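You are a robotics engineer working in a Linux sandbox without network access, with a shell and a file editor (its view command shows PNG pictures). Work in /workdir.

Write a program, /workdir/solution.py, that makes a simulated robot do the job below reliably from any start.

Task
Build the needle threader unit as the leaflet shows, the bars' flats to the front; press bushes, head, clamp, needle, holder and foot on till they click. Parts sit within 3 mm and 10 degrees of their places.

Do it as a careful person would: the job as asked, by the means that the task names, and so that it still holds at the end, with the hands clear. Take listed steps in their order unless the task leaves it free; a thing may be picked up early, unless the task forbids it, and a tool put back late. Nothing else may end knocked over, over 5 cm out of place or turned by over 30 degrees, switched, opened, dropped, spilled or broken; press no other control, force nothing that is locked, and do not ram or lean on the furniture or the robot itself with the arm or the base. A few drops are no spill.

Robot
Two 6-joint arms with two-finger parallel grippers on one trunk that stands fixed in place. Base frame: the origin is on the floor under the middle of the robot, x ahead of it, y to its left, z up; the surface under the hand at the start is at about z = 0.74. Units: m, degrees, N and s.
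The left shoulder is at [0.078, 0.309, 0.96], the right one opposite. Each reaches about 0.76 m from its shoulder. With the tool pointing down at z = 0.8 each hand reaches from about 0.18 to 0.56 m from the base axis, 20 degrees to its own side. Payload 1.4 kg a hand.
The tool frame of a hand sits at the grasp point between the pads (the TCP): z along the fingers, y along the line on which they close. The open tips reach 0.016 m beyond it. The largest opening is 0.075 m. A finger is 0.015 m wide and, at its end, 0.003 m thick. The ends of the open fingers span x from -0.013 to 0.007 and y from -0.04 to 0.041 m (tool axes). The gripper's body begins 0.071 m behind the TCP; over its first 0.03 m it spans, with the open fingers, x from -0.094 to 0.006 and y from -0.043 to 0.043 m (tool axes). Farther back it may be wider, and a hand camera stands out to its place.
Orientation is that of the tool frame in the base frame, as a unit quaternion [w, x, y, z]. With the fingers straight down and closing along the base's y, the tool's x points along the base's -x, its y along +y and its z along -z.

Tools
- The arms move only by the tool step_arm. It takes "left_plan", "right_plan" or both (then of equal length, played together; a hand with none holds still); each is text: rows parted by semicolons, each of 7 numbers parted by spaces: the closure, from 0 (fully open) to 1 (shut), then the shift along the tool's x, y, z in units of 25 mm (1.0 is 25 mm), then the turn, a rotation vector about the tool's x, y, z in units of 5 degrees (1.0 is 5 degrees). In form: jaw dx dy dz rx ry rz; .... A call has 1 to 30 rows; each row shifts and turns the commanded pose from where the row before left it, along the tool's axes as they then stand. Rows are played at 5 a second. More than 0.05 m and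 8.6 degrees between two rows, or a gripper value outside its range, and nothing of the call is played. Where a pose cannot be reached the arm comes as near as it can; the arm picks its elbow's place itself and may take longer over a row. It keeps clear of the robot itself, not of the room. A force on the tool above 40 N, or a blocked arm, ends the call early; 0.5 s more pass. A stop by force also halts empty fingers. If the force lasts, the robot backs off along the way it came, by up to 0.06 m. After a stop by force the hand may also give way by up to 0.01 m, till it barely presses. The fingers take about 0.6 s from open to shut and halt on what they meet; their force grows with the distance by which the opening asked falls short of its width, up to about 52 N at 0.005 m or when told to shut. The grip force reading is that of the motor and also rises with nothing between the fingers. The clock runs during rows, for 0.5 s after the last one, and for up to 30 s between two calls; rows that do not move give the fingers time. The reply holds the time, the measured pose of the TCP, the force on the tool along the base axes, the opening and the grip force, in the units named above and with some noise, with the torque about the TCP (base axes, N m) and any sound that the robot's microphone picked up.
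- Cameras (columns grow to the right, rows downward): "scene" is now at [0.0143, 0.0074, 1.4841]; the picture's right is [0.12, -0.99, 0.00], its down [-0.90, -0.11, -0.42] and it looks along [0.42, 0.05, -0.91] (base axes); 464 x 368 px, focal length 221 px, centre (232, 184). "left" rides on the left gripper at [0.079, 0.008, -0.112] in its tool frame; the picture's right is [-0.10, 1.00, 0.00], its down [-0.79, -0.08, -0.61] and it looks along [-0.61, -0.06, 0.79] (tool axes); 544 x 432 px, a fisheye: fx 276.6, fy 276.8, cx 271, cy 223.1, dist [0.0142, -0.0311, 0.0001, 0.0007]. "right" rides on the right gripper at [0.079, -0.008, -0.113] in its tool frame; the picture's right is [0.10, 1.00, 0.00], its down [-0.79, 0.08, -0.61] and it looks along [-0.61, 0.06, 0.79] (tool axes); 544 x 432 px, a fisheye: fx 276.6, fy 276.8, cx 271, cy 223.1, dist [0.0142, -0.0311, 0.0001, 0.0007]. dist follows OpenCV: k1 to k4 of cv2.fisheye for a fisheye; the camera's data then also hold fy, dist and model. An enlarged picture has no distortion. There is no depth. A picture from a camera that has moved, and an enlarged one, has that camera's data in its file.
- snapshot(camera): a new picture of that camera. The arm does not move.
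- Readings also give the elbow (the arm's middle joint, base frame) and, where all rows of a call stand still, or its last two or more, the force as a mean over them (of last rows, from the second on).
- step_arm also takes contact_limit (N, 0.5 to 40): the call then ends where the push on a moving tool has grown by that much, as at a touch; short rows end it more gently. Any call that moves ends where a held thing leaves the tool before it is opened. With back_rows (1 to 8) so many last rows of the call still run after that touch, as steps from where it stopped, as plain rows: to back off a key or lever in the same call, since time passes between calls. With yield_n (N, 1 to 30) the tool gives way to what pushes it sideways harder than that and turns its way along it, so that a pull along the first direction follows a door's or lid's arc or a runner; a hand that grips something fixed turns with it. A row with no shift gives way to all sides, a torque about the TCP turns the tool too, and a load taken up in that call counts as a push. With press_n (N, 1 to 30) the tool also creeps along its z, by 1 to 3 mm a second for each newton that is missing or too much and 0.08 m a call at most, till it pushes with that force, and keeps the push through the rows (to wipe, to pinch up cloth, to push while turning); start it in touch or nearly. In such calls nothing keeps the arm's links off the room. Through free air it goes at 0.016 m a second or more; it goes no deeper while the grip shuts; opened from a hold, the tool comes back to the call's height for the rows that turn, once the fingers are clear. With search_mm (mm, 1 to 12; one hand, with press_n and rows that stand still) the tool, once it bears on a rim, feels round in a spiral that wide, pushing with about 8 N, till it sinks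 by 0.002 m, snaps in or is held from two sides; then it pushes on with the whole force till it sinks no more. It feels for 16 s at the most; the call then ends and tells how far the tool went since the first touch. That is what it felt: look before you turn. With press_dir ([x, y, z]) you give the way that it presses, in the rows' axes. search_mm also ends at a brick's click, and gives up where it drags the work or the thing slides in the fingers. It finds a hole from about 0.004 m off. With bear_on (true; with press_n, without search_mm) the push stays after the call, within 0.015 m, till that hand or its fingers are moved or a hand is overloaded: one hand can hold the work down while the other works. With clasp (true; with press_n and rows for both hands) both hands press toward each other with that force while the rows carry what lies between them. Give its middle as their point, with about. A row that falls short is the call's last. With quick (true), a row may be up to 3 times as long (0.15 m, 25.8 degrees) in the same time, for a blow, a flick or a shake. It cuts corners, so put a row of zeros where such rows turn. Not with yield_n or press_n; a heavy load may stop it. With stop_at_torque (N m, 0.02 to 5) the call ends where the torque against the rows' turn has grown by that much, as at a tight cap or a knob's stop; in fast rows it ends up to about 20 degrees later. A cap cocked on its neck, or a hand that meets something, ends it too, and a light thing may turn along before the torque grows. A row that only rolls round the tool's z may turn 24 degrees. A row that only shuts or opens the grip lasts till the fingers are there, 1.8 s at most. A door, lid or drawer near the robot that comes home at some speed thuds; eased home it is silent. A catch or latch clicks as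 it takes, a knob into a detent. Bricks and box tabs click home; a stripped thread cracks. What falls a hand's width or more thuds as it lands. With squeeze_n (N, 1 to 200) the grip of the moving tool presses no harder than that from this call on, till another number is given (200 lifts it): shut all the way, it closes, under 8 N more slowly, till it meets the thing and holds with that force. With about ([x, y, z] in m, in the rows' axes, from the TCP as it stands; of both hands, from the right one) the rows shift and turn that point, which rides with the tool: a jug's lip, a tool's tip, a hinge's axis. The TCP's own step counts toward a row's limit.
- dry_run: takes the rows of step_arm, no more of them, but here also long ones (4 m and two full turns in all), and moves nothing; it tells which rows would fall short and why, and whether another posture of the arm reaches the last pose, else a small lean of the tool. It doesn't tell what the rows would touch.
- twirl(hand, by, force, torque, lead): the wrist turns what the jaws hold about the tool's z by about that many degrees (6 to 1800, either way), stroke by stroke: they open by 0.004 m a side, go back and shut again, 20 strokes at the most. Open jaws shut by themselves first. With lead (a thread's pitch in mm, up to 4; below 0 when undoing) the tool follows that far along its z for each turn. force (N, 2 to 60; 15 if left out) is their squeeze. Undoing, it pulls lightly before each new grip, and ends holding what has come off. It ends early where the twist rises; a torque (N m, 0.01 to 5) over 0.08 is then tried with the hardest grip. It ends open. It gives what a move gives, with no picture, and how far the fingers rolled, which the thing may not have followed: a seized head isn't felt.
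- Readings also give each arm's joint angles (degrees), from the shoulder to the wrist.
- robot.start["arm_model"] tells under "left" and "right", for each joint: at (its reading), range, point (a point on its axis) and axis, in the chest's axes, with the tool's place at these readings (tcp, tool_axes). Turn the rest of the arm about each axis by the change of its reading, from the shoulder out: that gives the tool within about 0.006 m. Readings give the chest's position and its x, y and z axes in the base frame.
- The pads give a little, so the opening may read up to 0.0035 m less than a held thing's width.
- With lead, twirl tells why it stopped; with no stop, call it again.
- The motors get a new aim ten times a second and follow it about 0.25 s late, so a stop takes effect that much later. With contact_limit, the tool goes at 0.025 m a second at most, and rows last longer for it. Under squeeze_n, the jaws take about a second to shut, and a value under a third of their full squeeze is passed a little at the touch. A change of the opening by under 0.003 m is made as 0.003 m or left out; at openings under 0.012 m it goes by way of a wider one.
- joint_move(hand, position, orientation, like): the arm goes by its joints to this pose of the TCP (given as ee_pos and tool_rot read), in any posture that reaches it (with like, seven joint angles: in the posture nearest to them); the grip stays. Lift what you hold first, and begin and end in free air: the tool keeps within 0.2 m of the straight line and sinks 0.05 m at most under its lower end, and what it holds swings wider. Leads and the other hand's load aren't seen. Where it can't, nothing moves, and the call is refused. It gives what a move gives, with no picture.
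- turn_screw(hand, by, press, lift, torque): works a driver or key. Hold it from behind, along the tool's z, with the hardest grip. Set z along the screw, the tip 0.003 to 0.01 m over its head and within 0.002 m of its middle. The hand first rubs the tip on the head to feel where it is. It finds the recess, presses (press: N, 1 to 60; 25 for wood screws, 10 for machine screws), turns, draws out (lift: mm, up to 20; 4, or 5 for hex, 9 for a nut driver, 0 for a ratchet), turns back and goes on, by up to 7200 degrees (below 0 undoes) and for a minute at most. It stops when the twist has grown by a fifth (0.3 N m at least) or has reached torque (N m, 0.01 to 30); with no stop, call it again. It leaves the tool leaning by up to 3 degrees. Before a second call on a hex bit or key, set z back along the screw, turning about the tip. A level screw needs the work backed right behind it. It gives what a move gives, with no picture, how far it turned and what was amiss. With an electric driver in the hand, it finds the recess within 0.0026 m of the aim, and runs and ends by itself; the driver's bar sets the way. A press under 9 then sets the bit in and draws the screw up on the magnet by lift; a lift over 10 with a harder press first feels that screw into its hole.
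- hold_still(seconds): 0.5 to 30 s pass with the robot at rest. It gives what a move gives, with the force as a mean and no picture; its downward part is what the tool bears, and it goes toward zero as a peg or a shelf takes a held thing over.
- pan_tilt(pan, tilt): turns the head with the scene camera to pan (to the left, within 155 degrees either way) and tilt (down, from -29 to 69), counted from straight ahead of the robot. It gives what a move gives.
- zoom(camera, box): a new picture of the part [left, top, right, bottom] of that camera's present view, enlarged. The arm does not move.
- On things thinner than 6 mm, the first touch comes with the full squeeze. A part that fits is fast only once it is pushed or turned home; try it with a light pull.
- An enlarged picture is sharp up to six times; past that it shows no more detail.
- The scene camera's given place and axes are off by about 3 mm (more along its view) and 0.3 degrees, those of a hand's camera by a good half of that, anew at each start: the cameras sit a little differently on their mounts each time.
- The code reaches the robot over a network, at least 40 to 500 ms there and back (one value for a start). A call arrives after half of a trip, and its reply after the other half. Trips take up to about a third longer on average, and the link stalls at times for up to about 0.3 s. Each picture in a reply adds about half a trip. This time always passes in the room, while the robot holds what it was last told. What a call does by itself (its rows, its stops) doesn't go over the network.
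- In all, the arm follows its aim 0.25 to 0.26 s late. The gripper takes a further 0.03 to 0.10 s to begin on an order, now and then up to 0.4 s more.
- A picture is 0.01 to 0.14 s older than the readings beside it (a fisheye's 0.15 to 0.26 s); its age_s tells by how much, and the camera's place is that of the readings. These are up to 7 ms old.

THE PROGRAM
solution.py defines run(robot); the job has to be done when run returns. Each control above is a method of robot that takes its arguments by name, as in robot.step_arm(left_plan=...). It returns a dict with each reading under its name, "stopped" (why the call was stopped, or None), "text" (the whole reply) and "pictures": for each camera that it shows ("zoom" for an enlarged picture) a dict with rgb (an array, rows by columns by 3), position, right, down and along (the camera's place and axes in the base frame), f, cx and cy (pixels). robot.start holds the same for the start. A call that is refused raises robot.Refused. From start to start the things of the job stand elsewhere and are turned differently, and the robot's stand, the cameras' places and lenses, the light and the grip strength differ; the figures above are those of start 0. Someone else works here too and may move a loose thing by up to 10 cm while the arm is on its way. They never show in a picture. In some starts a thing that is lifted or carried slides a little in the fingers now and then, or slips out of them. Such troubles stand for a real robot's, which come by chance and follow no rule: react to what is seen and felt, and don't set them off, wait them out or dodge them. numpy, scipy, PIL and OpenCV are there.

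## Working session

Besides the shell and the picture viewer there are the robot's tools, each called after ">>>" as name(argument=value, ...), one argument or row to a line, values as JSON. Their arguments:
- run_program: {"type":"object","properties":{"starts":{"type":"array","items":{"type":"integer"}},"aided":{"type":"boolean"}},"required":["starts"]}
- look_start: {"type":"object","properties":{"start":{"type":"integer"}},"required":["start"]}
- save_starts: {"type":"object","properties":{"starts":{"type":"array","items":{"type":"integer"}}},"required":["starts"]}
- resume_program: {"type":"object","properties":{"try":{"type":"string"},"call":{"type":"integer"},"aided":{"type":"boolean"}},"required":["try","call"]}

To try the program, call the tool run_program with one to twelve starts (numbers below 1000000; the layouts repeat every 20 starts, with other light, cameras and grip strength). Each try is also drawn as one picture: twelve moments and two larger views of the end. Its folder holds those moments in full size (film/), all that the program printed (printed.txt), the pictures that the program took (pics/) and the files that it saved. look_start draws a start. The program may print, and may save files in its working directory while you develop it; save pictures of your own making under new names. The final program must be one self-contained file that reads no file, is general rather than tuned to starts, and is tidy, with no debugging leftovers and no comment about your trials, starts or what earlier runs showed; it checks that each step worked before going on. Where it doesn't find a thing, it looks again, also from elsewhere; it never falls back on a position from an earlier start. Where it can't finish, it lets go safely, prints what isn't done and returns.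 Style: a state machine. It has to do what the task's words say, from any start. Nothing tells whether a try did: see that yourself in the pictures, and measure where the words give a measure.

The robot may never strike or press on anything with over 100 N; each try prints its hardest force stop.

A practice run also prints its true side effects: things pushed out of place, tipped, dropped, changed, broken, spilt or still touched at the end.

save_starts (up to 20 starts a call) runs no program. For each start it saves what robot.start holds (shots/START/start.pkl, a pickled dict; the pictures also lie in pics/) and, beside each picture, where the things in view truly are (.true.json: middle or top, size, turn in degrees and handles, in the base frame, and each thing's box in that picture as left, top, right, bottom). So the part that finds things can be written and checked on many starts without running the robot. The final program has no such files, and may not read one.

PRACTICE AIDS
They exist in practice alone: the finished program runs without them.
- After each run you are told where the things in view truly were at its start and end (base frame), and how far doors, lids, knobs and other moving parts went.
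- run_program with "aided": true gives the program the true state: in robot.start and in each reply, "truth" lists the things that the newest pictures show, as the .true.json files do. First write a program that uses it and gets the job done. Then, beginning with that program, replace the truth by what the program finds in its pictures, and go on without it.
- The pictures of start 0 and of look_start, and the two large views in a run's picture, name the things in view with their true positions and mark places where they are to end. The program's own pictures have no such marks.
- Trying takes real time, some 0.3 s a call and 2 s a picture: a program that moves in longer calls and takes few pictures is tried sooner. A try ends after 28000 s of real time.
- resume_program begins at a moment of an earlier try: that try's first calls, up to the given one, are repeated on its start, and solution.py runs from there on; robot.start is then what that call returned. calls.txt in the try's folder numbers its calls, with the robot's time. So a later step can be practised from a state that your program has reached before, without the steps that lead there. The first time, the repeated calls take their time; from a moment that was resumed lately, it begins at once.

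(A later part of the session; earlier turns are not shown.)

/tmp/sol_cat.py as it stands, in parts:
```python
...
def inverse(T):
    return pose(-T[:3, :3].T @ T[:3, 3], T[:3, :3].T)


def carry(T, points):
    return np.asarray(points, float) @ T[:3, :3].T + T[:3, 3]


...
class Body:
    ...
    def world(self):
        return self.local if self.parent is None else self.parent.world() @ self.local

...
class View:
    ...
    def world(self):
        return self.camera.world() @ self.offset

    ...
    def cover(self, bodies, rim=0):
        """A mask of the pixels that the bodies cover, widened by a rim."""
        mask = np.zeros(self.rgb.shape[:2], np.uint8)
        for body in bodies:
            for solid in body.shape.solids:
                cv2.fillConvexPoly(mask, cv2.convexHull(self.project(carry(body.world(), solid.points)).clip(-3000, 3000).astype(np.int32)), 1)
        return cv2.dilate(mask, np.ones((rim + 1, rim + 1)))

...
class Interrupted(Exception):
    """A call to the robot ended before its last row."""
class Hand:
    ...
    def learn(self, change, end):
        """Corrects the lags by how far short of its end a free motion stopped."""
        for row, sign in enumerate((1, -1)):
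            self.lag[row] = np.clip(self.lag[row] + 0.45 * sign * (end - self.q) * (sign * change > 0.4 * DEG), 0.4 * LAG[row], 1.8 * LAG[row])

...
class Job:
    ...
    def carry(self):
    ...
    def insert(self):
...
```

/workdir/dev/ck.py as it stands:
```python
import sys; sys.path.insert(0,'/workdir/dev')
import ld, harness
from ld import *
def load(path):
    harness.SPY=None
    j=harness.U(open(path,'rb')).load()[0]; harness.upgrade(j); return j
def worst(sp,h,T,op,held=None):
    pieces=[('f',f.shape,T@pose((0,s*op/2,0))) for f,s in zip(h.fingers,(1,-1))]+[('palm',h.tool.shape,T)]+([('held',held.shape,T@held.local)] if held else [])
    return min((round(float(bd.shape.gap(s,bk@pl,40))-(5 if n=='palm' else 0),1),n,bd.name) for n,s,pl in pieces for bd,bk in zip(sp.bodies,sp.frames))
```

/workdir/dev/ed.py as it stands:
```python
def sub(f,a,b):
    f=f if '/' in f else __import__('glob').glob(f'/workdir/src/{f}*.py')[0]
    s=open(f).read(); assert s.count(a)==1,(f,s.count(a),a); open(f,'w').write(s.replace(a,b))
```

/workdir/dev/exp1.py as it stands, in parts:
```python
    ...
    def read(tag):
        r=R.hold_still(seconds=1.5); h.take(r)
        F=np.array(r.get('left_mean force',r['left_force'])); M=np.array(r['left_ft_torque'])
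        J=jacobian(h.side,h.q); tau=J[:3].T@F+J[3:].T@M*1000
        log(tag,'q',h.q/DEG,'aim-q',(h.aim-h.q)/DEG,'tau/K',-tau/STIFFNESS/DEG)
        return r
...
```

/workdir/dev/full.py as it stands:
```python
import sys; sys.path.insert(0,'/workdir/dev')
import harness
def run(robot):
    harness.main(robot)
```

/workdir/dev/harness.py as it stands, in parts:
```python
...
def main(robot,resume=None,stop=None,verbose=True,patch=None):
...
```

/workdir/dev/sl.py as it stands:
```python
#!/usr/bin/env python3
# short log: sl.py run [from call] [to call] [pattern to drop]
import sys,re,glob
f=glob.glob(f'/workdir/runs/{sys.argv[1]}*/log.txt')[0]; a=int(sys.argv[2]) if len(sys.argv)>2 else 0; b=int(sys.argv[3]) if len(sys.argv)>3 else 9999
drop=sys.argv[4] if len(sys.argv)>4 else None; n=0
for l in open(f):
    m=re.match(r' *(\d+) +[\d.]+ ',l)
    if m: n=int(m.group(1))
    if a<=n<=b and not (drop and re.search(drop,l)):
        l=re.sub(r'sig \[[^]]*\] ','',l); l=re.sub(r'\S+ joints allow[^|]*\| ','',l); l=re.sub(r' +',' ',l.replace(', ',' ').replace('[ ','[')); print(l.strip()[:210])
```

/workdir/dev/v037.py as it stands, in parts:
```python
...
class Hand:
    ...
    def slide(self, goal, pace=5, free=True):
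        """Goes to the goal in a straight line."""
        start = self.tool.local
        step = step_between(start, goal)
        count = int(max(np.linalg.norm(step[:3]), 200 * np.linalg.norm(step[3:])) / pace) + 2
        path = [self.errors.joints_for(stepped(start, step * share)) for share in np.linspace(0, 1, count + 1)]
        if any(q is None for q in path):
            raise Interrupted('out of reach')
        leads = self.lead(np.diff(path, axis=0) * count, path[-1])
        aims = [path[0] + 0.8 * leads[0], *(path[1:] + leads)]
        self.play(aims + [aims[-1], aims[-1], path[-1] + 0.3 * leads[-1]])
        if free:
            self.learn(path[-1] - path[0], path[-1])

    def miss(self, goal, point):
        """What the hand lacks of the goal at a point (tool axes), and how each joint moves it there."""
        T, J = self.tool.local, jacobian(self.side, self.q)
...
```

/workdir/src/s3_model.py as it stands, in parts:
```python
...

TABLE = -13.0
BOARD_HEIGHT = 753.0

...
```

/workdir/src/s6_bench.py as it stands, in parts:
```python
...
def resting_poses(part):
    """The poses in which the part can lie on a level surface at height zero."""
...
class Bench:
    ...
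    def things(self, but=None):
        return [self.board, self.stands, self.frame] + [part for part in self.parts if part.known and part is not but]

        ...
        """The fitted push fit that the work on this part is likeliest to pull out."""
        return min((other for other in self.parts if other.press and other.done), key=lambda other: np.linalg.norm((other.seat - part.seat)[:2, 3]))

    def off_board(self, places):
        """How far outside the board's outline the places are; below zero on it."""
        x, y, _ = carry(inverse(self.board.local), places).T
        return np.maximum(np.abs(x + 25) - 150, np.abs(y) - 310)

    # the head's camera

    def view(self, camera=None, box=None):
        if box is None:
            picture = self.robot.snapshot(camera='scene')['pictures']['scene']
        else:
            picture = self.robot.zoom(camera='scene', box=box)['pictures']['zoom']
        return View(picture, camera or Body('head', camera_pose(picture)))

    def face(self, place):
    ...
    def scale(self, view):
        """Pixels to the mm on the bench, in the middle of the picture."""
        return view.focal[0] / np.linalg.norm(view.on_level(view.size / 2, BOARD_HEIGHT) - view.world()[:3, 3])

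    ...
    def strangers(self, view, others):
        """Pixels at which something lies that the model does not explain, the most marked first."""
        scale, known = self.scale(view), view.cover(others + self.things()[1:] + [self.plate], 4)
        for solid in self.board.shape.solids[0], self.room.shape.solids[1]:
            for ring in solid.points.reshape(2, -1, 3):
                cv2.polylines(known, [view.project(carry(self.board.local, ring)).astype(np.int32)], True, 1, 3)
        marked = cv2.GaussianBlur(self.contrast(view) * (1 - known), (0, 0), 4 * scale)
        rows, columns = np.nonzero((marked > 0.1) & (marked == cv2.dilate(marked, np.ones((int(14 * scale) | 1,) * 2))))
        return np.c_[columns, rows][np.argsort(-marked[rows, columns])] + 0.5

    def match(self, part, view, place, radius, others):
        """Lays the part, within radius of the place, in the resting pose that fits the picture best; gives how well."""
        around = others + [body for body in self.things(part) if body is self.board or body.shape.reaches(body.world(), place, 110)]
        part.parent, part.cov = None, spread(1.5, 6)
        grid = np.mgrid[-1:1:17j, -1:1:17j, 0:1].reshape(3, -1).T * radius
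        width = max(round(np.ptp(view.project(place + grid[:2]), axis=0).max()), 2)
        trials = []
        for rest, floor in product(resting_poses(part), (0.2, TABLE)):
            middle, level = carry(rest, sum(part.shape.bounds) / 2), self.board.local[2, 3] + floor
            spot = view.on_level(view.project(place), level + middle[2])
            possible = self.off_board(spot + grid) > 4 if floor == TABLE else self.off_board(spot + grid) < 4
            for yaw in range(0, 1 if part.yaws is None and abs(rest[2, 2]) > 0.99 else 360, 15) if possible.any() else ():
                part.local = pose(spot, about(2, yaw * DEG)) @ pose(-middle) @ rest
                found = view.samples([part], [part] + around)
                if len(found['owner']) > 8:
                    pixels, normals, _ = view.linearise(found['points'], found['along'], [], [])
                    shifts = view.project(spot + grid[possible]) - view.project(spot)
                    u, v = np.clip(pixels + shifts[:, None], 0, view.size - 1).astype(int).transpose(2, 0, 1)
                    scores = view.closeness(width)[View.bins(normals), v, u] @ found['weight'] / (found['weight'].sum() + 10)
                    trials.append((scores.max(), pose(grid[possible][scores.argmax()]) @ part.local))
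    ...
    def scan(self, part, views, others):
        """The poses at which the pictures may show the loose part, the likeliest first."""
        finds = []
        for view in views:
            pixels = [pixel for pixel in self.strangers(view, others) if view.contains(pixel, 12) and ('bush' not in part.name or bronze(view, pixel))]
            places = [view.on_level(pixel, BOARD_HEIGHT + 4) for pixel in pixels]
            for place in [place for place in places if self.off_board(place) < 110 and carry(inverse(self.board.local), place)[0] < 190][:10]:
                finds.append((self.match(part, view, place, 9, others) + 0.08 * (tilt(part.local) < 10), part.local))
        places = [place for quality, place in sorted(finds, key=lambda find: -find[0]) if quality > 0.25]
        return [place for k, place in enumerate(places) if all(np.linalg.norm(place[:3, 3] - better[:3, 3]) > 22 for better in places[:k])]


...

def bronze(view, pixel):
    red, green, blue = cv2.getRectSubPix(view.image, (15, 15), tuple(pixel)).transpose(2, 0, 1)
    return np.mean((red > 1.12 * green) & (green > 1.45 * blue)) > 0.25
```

```bash
cd /workdir; for r in runs/036_start311 runs/039_start431 runs/039_start437 runs/040_start457; do echo $r; grep -B1 "would meet" $r/raw.txt | grep -v "^--" | cut -c1-170 | paste - - | sed -E 's/^([0-9]+) .*(hand out of reach).*\((row.*)/\1 \3/' | head -12; done; grep -h "out of reach" runs/03[6-9]*/raw.txt runs/040*/raw.txt | grep -v "would meet" | sed -E 's/.*\((row [0-9]+: )//' | cut -c1-100 | sort | uniq -c | sort -rn | head; python3 dev/sl.py runs/040_start449 55 200 'nudge|fit|true|alt' | cut -c1-200 | head -60
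```

```text
runs/036_start311
333 row 16: the arm would meet the robot's body; short by 0.007 m and 0.0 degrees) | left joints allow a 
334 row 1: the arm would meet the robot's body; short by 0.01 m and 0.0 degrees) | left joints allow a tur
runs/039_start431
368 row 16: the arm would meet the robot's body; short by 0.004 m and 0.0 degrees) | left joints allow a 
runs/039_start437
52 row 1: the arm would meet the robot's body; short by 0.003 m and 0.0 degrees) | right joints allow a 
runs/040_start457
47 row 1: the arm would meet the robot's body; short by 0.006 m and 1.0 degrees) | right joints allow a 
49 row 1: the arm would meet the robot's body; short by 0.006 m and 1.0 degrees) | right joints allow a Traceback (most recent call last):
  File "/workdir/dev/sl.py", line 4, in <module>
    f=glob.glob(f'/workdir/runs/{sys.argv[1]}*/log.txt')[0]; a=int(sys.argv[2]) if len(sys.argv)>2 else 0; b=int(sys.argv[3]) if len(sys.argv)>3 else 9999
      ~~~~~~~~~~~~~~~~~~~~~~~~~~~~~~~~~~~~~~~~~~~~~~~~~~^^^
IndexError: list index out of range
```

```bash
cd /workdir; python3 dev/sl.py 040_start447 0 999 'nudge|fit|alt|settle|slide|push' | cut -c1-170 | head -40; ls runs/040_start447/ck; python3 dev/scans.py 040_start447 3
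```

```text
0 0.0 SURVEY
# real 60
27 50.9 CHOOSE
# real 60
27 50.9 SEARCH rear bush
# real 192
35 52.1 PLAN rear bush
35 52.1 APPROACH rear bush right (60 25) (30 25) at [288. 57. 757.]
40 84.3 IDENTIFY rear bush
# real 227
42 84.3 GRASP rear bush
48 95.8 LIFT rear bush gap 14.7 off [-177.45 64.95 -86.67] tilt [0.25 -0.17] yaw -2.3 hold [0.26 0.59 0.4 0.34 -0.07 -1.69]
# real 243
49 99.2 CARRY rear bush gap 14.7 off [-176.6 65.31 -65.52] tilt [0.19 -0.18] yaw -2.4
51 105.0 !! step_arm None heard: thud
54 108.8 DROPPED at [415. -45. 913.]
54 108.8 TROUBLE the held thing left the tool
# real 255
54 108.8 RECOVER rear bush
# real 256
55 110.0 SEARCH rear bush
# real 275
65 119.2 PLAN rear bush
65 119.2 APPROACH rear bush left (-45 25) (-30 25) at [305. 221. 757.]
69 136.1 true rear bush [-0.7 -0.4 -0.6] yaw -7/0 tilt 0/0
69 136.1 MOVED front bush [195.1 298.1 27.7] yaw 214/-59 tilt 0/74 [414. -33. 775.]
69 136.1 IDENTIFY rear bush
70 136.1 true rear bush [-0.7 -0.4 -0.6] yaw -7/0 tilt 0/0
71 136.1 true rear bush [-0.9 -0.3 -0.4] yaw -7/-4 tilt 0/0
# real 295
71 136.1 GRASP rear bush
76 146.2 true rear bush [-1.2 -0.1 -0.3] yaw -7/-2 tilt 0/0
79 150.5 true rear bush [-1.8 0.3 0.6] yaw -7/-2 tilt 0/0
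79 150.5 LIFT rear bush gap 14.7 off [-160.96 228.15 -87. ] tilt [-0.14 0.09] yaw -1.3 hold [0.25 -0.49 -0.23 -0.26 -0.1 3.26]
# real 314
80 153.9 CARRY rear bush gap 14.7 off [-159.28 227.36 -65.6 ] tilt [-0.21 0.17] yaw -1.4
83 164.9 true rear bush [-0.5 0.2 -0. ] yaw 9/14 tilt 1/1
84 164.9 true rear bush [-0.3 0.5 0.4] yaw 9/14 tilt 1/1
# real 334
84 164.9 ALIGN rear bush gap 14.7 off [-0.71 1.67 17.16] tilt [0.55 -0.88] yaw 13.9 hold [0.31 -0.64 -0.39 -0.2 -0.08 2.72]
0027_choose_.pkl
0027_search_rear_bush.pkl
0035_plan_rear_bush.pkl
0042_grasp_rear_bush.pkl
0049_carry_rear_bush.pkl
0054_recover_rear_bush.pkl
0055_search_rear_bush.pkl
0065_plan_rear_bush.pkl
0071_grasp_rear_bush.pkl
0080_carry_rear_bush.pkl
0084_align_rear_bush.pkl
0091_press_rear_bush.pkl
0099_choose_rear_bush.pkl
0099_plan_front_bush.pkl
0106_search_front_bush.pkl
0115_plan_front_bush.pkl
0120_search_front_bush.pkl
0129_plan_front_bush.pkl
0134_search_front_bush.pkl
0143_plan_front_bush.pkl
0143_search_front_bush.pkl
0151_plan_front_bush.pkl
0156_search_front_bush.pkl
0179_plan_front_bush.pkl
0186_search_front_bush.pkl
0210_plan_front_bush.pkl
0216_search_front_bush.pkl
0240_plan_front_bush.pkl
0245_search_front_bush.pkl
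0255_plan_front_bush.pkl
0260_search_front_bush.pkl
0299_search_front_bush.pkl
0307_plan_front_bush.pkl
0312_search_front_bush.pkl
0321_plan_front_bush.pkl
0326_search_front_bush.pkl
0335_plan_front_bush.pkl
0340_search_front_bush.pkl
0349_plan_front_bush.pkl
447 0027_search_rear_bush 4s 0.6 288,57,757/0; 0.53 305,221,757/0; 0.31 209,-332,749/74; 0.29 210,-301,749/74; 0.27 611,61,749/74;
447 0055_search_rear_bush 4s 0.53 305,221,757/0; 0.32 209,-333,749/74; 0.29 210,-301,749/74; 0.28 209,-365,749/74; 0.23 209,-396,749/75;
447 0106_search_front_bush 3s 0.3 209,-331,749/74; 0.29 209,-365,749/74; 0.28 210,-301,749/74; 0.24 611,60,749/75; 0.22 210,-144,749/75;
```

```bash
cd /workdir; cat > /tmp/e.py <<'E'
import sys; sys.path.insert(0,'/workdir/dev')
from ed import sub
sub('s6','''        for rest, floor in product(resting_poses(part), (0.2, TABLE)):''','''        for rest, floor in product(resting_poses(part), (TABLE, MAT, BASE)):''')
sub('s6','''            possible = self.off_board(spot + grid) > 4 if floor == TABLE else self.off_board(spot + grid) < 4
''','''            possible = self.floor_under(spot + grid) == floor
''')
sub('s6','''    # the head's camera
''','''    def floor_under(self, places):
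        """The level on which a loose part rests at these places."""
        on_base = np.all(np.abs(carry(inverse(self.frame.world()), places)[:, :2]) < [55, 75], axis=1)
        return np.where(on_base, BASE, np.where(self.off_board(places) > 4, TABLE, MAT))

    # the head's camera
''')
sub('s3','''TABLE = -13.0
''','''TABLE, MAT, BASE = -13.0, 0.2, 14.0     # the levels of the table, the board's mat and the frame's base
''') if 'TABLE = -13.0' in open('/workdir/src/s3_model.py').read() else print('where')
sub('s6','''        scale, known = self.scale(view), view.cover(others + self.things()[1:] + [self.plate], 4)
''','''        scale = self.scale(view)
        known = view.cover(others + self.things()[3:] + [self.plate], 4) | view.cover([self.stands, self.frame], 4) & ~bronze(view.image)
''')
sub('s6','''('bush' not in part.name or bronze(view, pixel))]''','''
                      ('bush' not in part.name or bronze(cv2.getRectSubPix(view.image, (15, 15), tuple(pixel))).mean() > 0.25)]'''.replace('\n                      ','\n                      ',1))
sub('s6','''def bronze(view, pixel):
    red, green, blue = cv2.getRectSubPix(view.image, (15, 15), tuple(pixel)).transpose(2, 0, 1)
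    return np.mean((red > 1.12 * green) & (green > 1.45 * blue)) > 0.25
''','''def bronze(image):
    red, green, blue = image.transpose(2, 0, 1)
    return (red > 1.12 * green) & (green > 1.45 * blue)
''')
sub('s5','''        if free:
            self.learn(path[-1] - path[0], path[-1])
''','''        if free:
            if np.linalg.norm((goal - self.tool.local)[:3, 3]) > 15:
                raise Interrupted('the hand has stopped short')
            self.learn(path[-1] - path[0], path[-1])
''')
E
python3 /tmp/e.py; sed -i 's/ and $/ and/' src/s6_bench.py; grep -n -A4 "pixels = \[pixel" src/s6_bench.py;  python3 dev/scans.py 040_start447 3
```

```text
209:            pixels = [pixel for pixel in self.strangers(view, others) if view.contains(pixel, 12) and
210-                      ('bush' not in part.name or bronze(cv2.getRectSubPix(view.image, (15, 15), tuple(pixel))).mean() > 0.25)]
211-            places = [view.on_level(pixel, BOARD_HEIGHT + 4) for pixel in pixels]
212-            for place in [place for place in places if self.off_board(place) < 110 and carry(inverse(self.board.local), place)[0] < 190][:10]:
213-                finds.append((self.match(part, view, place, 9, others) + 0.08 * (tilt(part.local) < 10), part.local))
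447 0027_search_rear_bush 6s 0.6 288,57,757/0; 0.53 305,221,757/0; 0.42 327,138,774/179; 0.41 328,187,774/179; 0.31 209,-332,749/74;
447 0055_search_rear_bush 6s 0.53 305,221,757/0; 0.52 412,-34,771/0; 0.41 327,187,774/179; 0.41 327,138,774/179; 0.32 209,-333,749/74;
447 0106_search_front_bush 6s 0.46 412,-34,771/0; 0.42 327,138,774/179; 0.4 327,187,774/179; 0.3 515,135,765/90; 0.3 209,-331,749/74;
```

```bash
cd /workdir; cat > /tmp/e.py <<'E'
import sys; sys.path.insert(0,'/workdir/dev')
from ed import sub
sub('s6','''        known = view.cover(others + self.things()[3:] + [self.plate], 4) | view.cover([self.stands, self.frame], 4) & ~bronze(view.image)
''','''        known = view.cover(others + [self.stands, self.plate] + self.things()[3:], 4) | view.cover([self.frame], 4) & ~bronze(view.image)
''')
E
python3 /tmp/e.py; python3 dev/scans.py 040_start447 3; timeout 550 python3 dev/scantest.py 039 038 036 2>&1 | cut -c1-150
```

```text
447 0027_search_rear_bush 4s 0.6 288,57,757/0; 0.53 305,221,757/0; 0.31 209,-332,749/74; 0.29 210,-301,749/74; 0.27 611,61,749/74;
447 0055_search_rear_bush 4s 0.53 305,221,757/0; 0.52 412,-34,771/0; 0.32 209,-333,749/74; 0.29 210,-301,749/74; 0.28 209,-365,749/74;
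447 0106_search_front_bush 4s 0.46 412,-34,771/0; 0.3 209,-331,749/74; 0.29 209,-365,749/74; 0.28 210,-301,749/74; 0.24 611,60,749/75;
301 2 1s 0.54 OK 0.51 OK (0.15 594,242/90)
302 2 4s 0.51 OK 0.49 OK (0.33 221,-306/74) (0.31 219,407/75)
304 2 2s 0.54 OK 0.48 OK (0.37 269,450/74) (0.26 269,425/74)
305 2 2s 0.58 OK 0.39 BAD[  9.   1. -13.]0/0 (0.35 521,-213/89) (0.27 520,-140/90)
308 1 3s 0.51 OK (0.49 635,248/0) (0.32 632,-212/90) (0.28 269,389/74)
309 2 1s 0.64 OK 0.62 OK
310 2 3s 0.61 OK 0.43 OK (0.4 219,419/75) (0.29 222,-208/74)
311 2 1s 0.59 OK 0.48 OK (0.16 189,473/74)
312 2 4s 0.65 OK 0.44 OK (0.24 272,144/74) (0.18 220,-334/74)
314 2 2s 0.55 OK 0.48 OK (0.37 604,305/75) (0.3 180,514/90)
316 2 2s 0.61 OK 0.54 OK (0.34 515,-274/90) (0.26 475,103/74)
317 2 1s 0.52 OK (0.17 532,168/74)
403 2 1s 0.5 OK 0.5 OK (0.26 519,86/74) (0.16 474,111/74)
413 2 1s 0.57 OK 0.34 OK
415 2 3s 0.58 OK 0.35 BAD[-8.  2. 14.]0/0 (0.26 511,73/74) (0.25 477,-227/90)
419 2 4s 0.47 OK 0.36 OK (0.34 268,483/74) (0.29 267,450/74)
422 2 4s 0.56 BAD[ 10.   5. -13.]0/0 0.52 OK (0.31 221,399/75) (0.27 218,-350/75)
423 2 1s 0.49 OK 0.48 OK (0.34 475,-282/90) (0.24 519,86/75)
425 2 2s 0.61 OK 0.41 OK (0.33 520,-140/90) (0.29 518,-212/89)
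426 2 1s 0.56 OK 0.35 OK
429 2 1s 0.58 OK 0.56 OK (0.17 185,265/74) (0.15 506,207/74)
431 2 1s 0.59 OK 0.54 OK (0.27 180,495/75) (0.18 557,413/74)
433 2 1s 0.56 OK 0.37 OK (0.27 181,499/75) (0.22 186,414/74)
434 2 3s 0.47 OK 0.45 OK (0.35 180,515/90) (0.35 603,305/74)
435 2 3s 0.52 OK 0.46 OK (0.35 475,-226/90) (0.33 472,-142/89)
437 2 2s 0.66 OK 0.55 OK
438 2 2s 0.52 OK 0.5 OK (0.4 267,-236/74) (0.35 270,451/74)
```

```bash
cd /workdir; cat > solution.py <<'E'
import sys; sys.path.insert(0,'/workdir/dev')
import harness
def run(robot):
    harness.main(robot,resume='/workdir/runs/040_start447/ck/0106_search_front_bush.pkl',stop=lambda j,s:s=='plan' and 'bush' not in j.part.name)
E
sed -n 104,110p runs/040_start447/calls.txt | cut -c1-120
```

```text
104 213.1 s step_arm
105 213.3 s snapshot
106 213.9 s zoom
107 219.1 s step_arm
108 220.3 s pan_tilt
109 220.5 s snapshot
110 220.8 s zoom
```

>>> resume_program(
  try="040_start447",
  call=106,
  aided=true,
)

```text
start 447: the program ran to its end; ended at 337 s after 70 calls; force stops 0; side effects: none; picture: runs/042_start447/film.png
truly, at the start (base frame, m): threader shaft middle [0.52, 0.14, 0.812], turned -90.0 degrees; needle bar middle [0.521, -0.13, 0.818], turned -90.0 degrees; presser bar middle [0.521, -0.195, 0.835], turned -90.0 degrees; oil ring middle [0.45, -0.13, 0.764], turned -90.0 degrees; presser spring middle [0.45, -0.195, 0.778], turned -90.0 degrees; presser collar middle [0.45, -0.26, 0.765], turned -90.0 degrees; return spring middle [0.52, 0.205, 0.772], turned -90.0 degrees; threader lever middle [0.45, 0.155, 0.766], turned -90.0 degrees; stop collar middle [0.45, 0.23, 0.765], turned -90.0 degrees; bronze bush middle [0.306, 0.222, 0.761], turned -97.0 degrees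; bronze bush middle [0.289, 0.058, 0.761], turned 149.0 degrees; threader head middle [0.394, 0.136, 0.767], turned -90.0 degrees; needle clamp middle [0.39, -0.136, 0.77], turned -90.0 degrees; foot holder middle [0.388, -0.195, 0.771], turned -90.0 degrees; zigzag foot middle [0.385, -0.26, 0.765], turned -90.0 degrees; head frame middle [0.45, 0.005, 0.818], turned -90.0 degrees
truly, at the end (base frame, m): threader shaft middle [0.52, 0.14, 0.812], turned -90.0 degrees; needle bar middle [0.521, -0.13, 0.818], turned -90.0 degrees; presser bar middle [0.521, -0.195, 0.835], turned -90.0 degrees; oil ring middle [0.45, -0.13, 0.764], turned -90.0 degrees; presser spring middle [0.45, -0.195, 0.778], turned -90.0 degrees; presser collar middle [0.45, -0.26, 0.765], turned -90.0 degrees; return spring middle [0.52, 0.205, 0.772], turned -90.0 degrees; threader lever middle [0.45, 0.155, 0.766], turned -90.0 degrees; stop collar middle [0.45, 0.23, 0.765], turned -90.0 degrees; bronze bush middle [0.467, -0.007, 0.849], turned -80.0 degrees; bronze bush middle [0.448, -0.007, 0.849], turned 91.0 degrees; threader head middle [0.394, 0.136, 0.767], turned -90.0 degrees; needle clamp middle [0.39, -0.136, 0.77], turned -90.0 degrees; foot holder middle [0.388, -0.195, 0.771], turned -90.0 degrees; zigzag foot middle [0.385, -0.26, 0.765], turned -90.0 degrees; head frame middle [0.45, 0.005, 0.818], turned -90.0 degrees
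```

```bash
cd /workdir; cp dev/full.py solution.py
```

```text
(no output)
```

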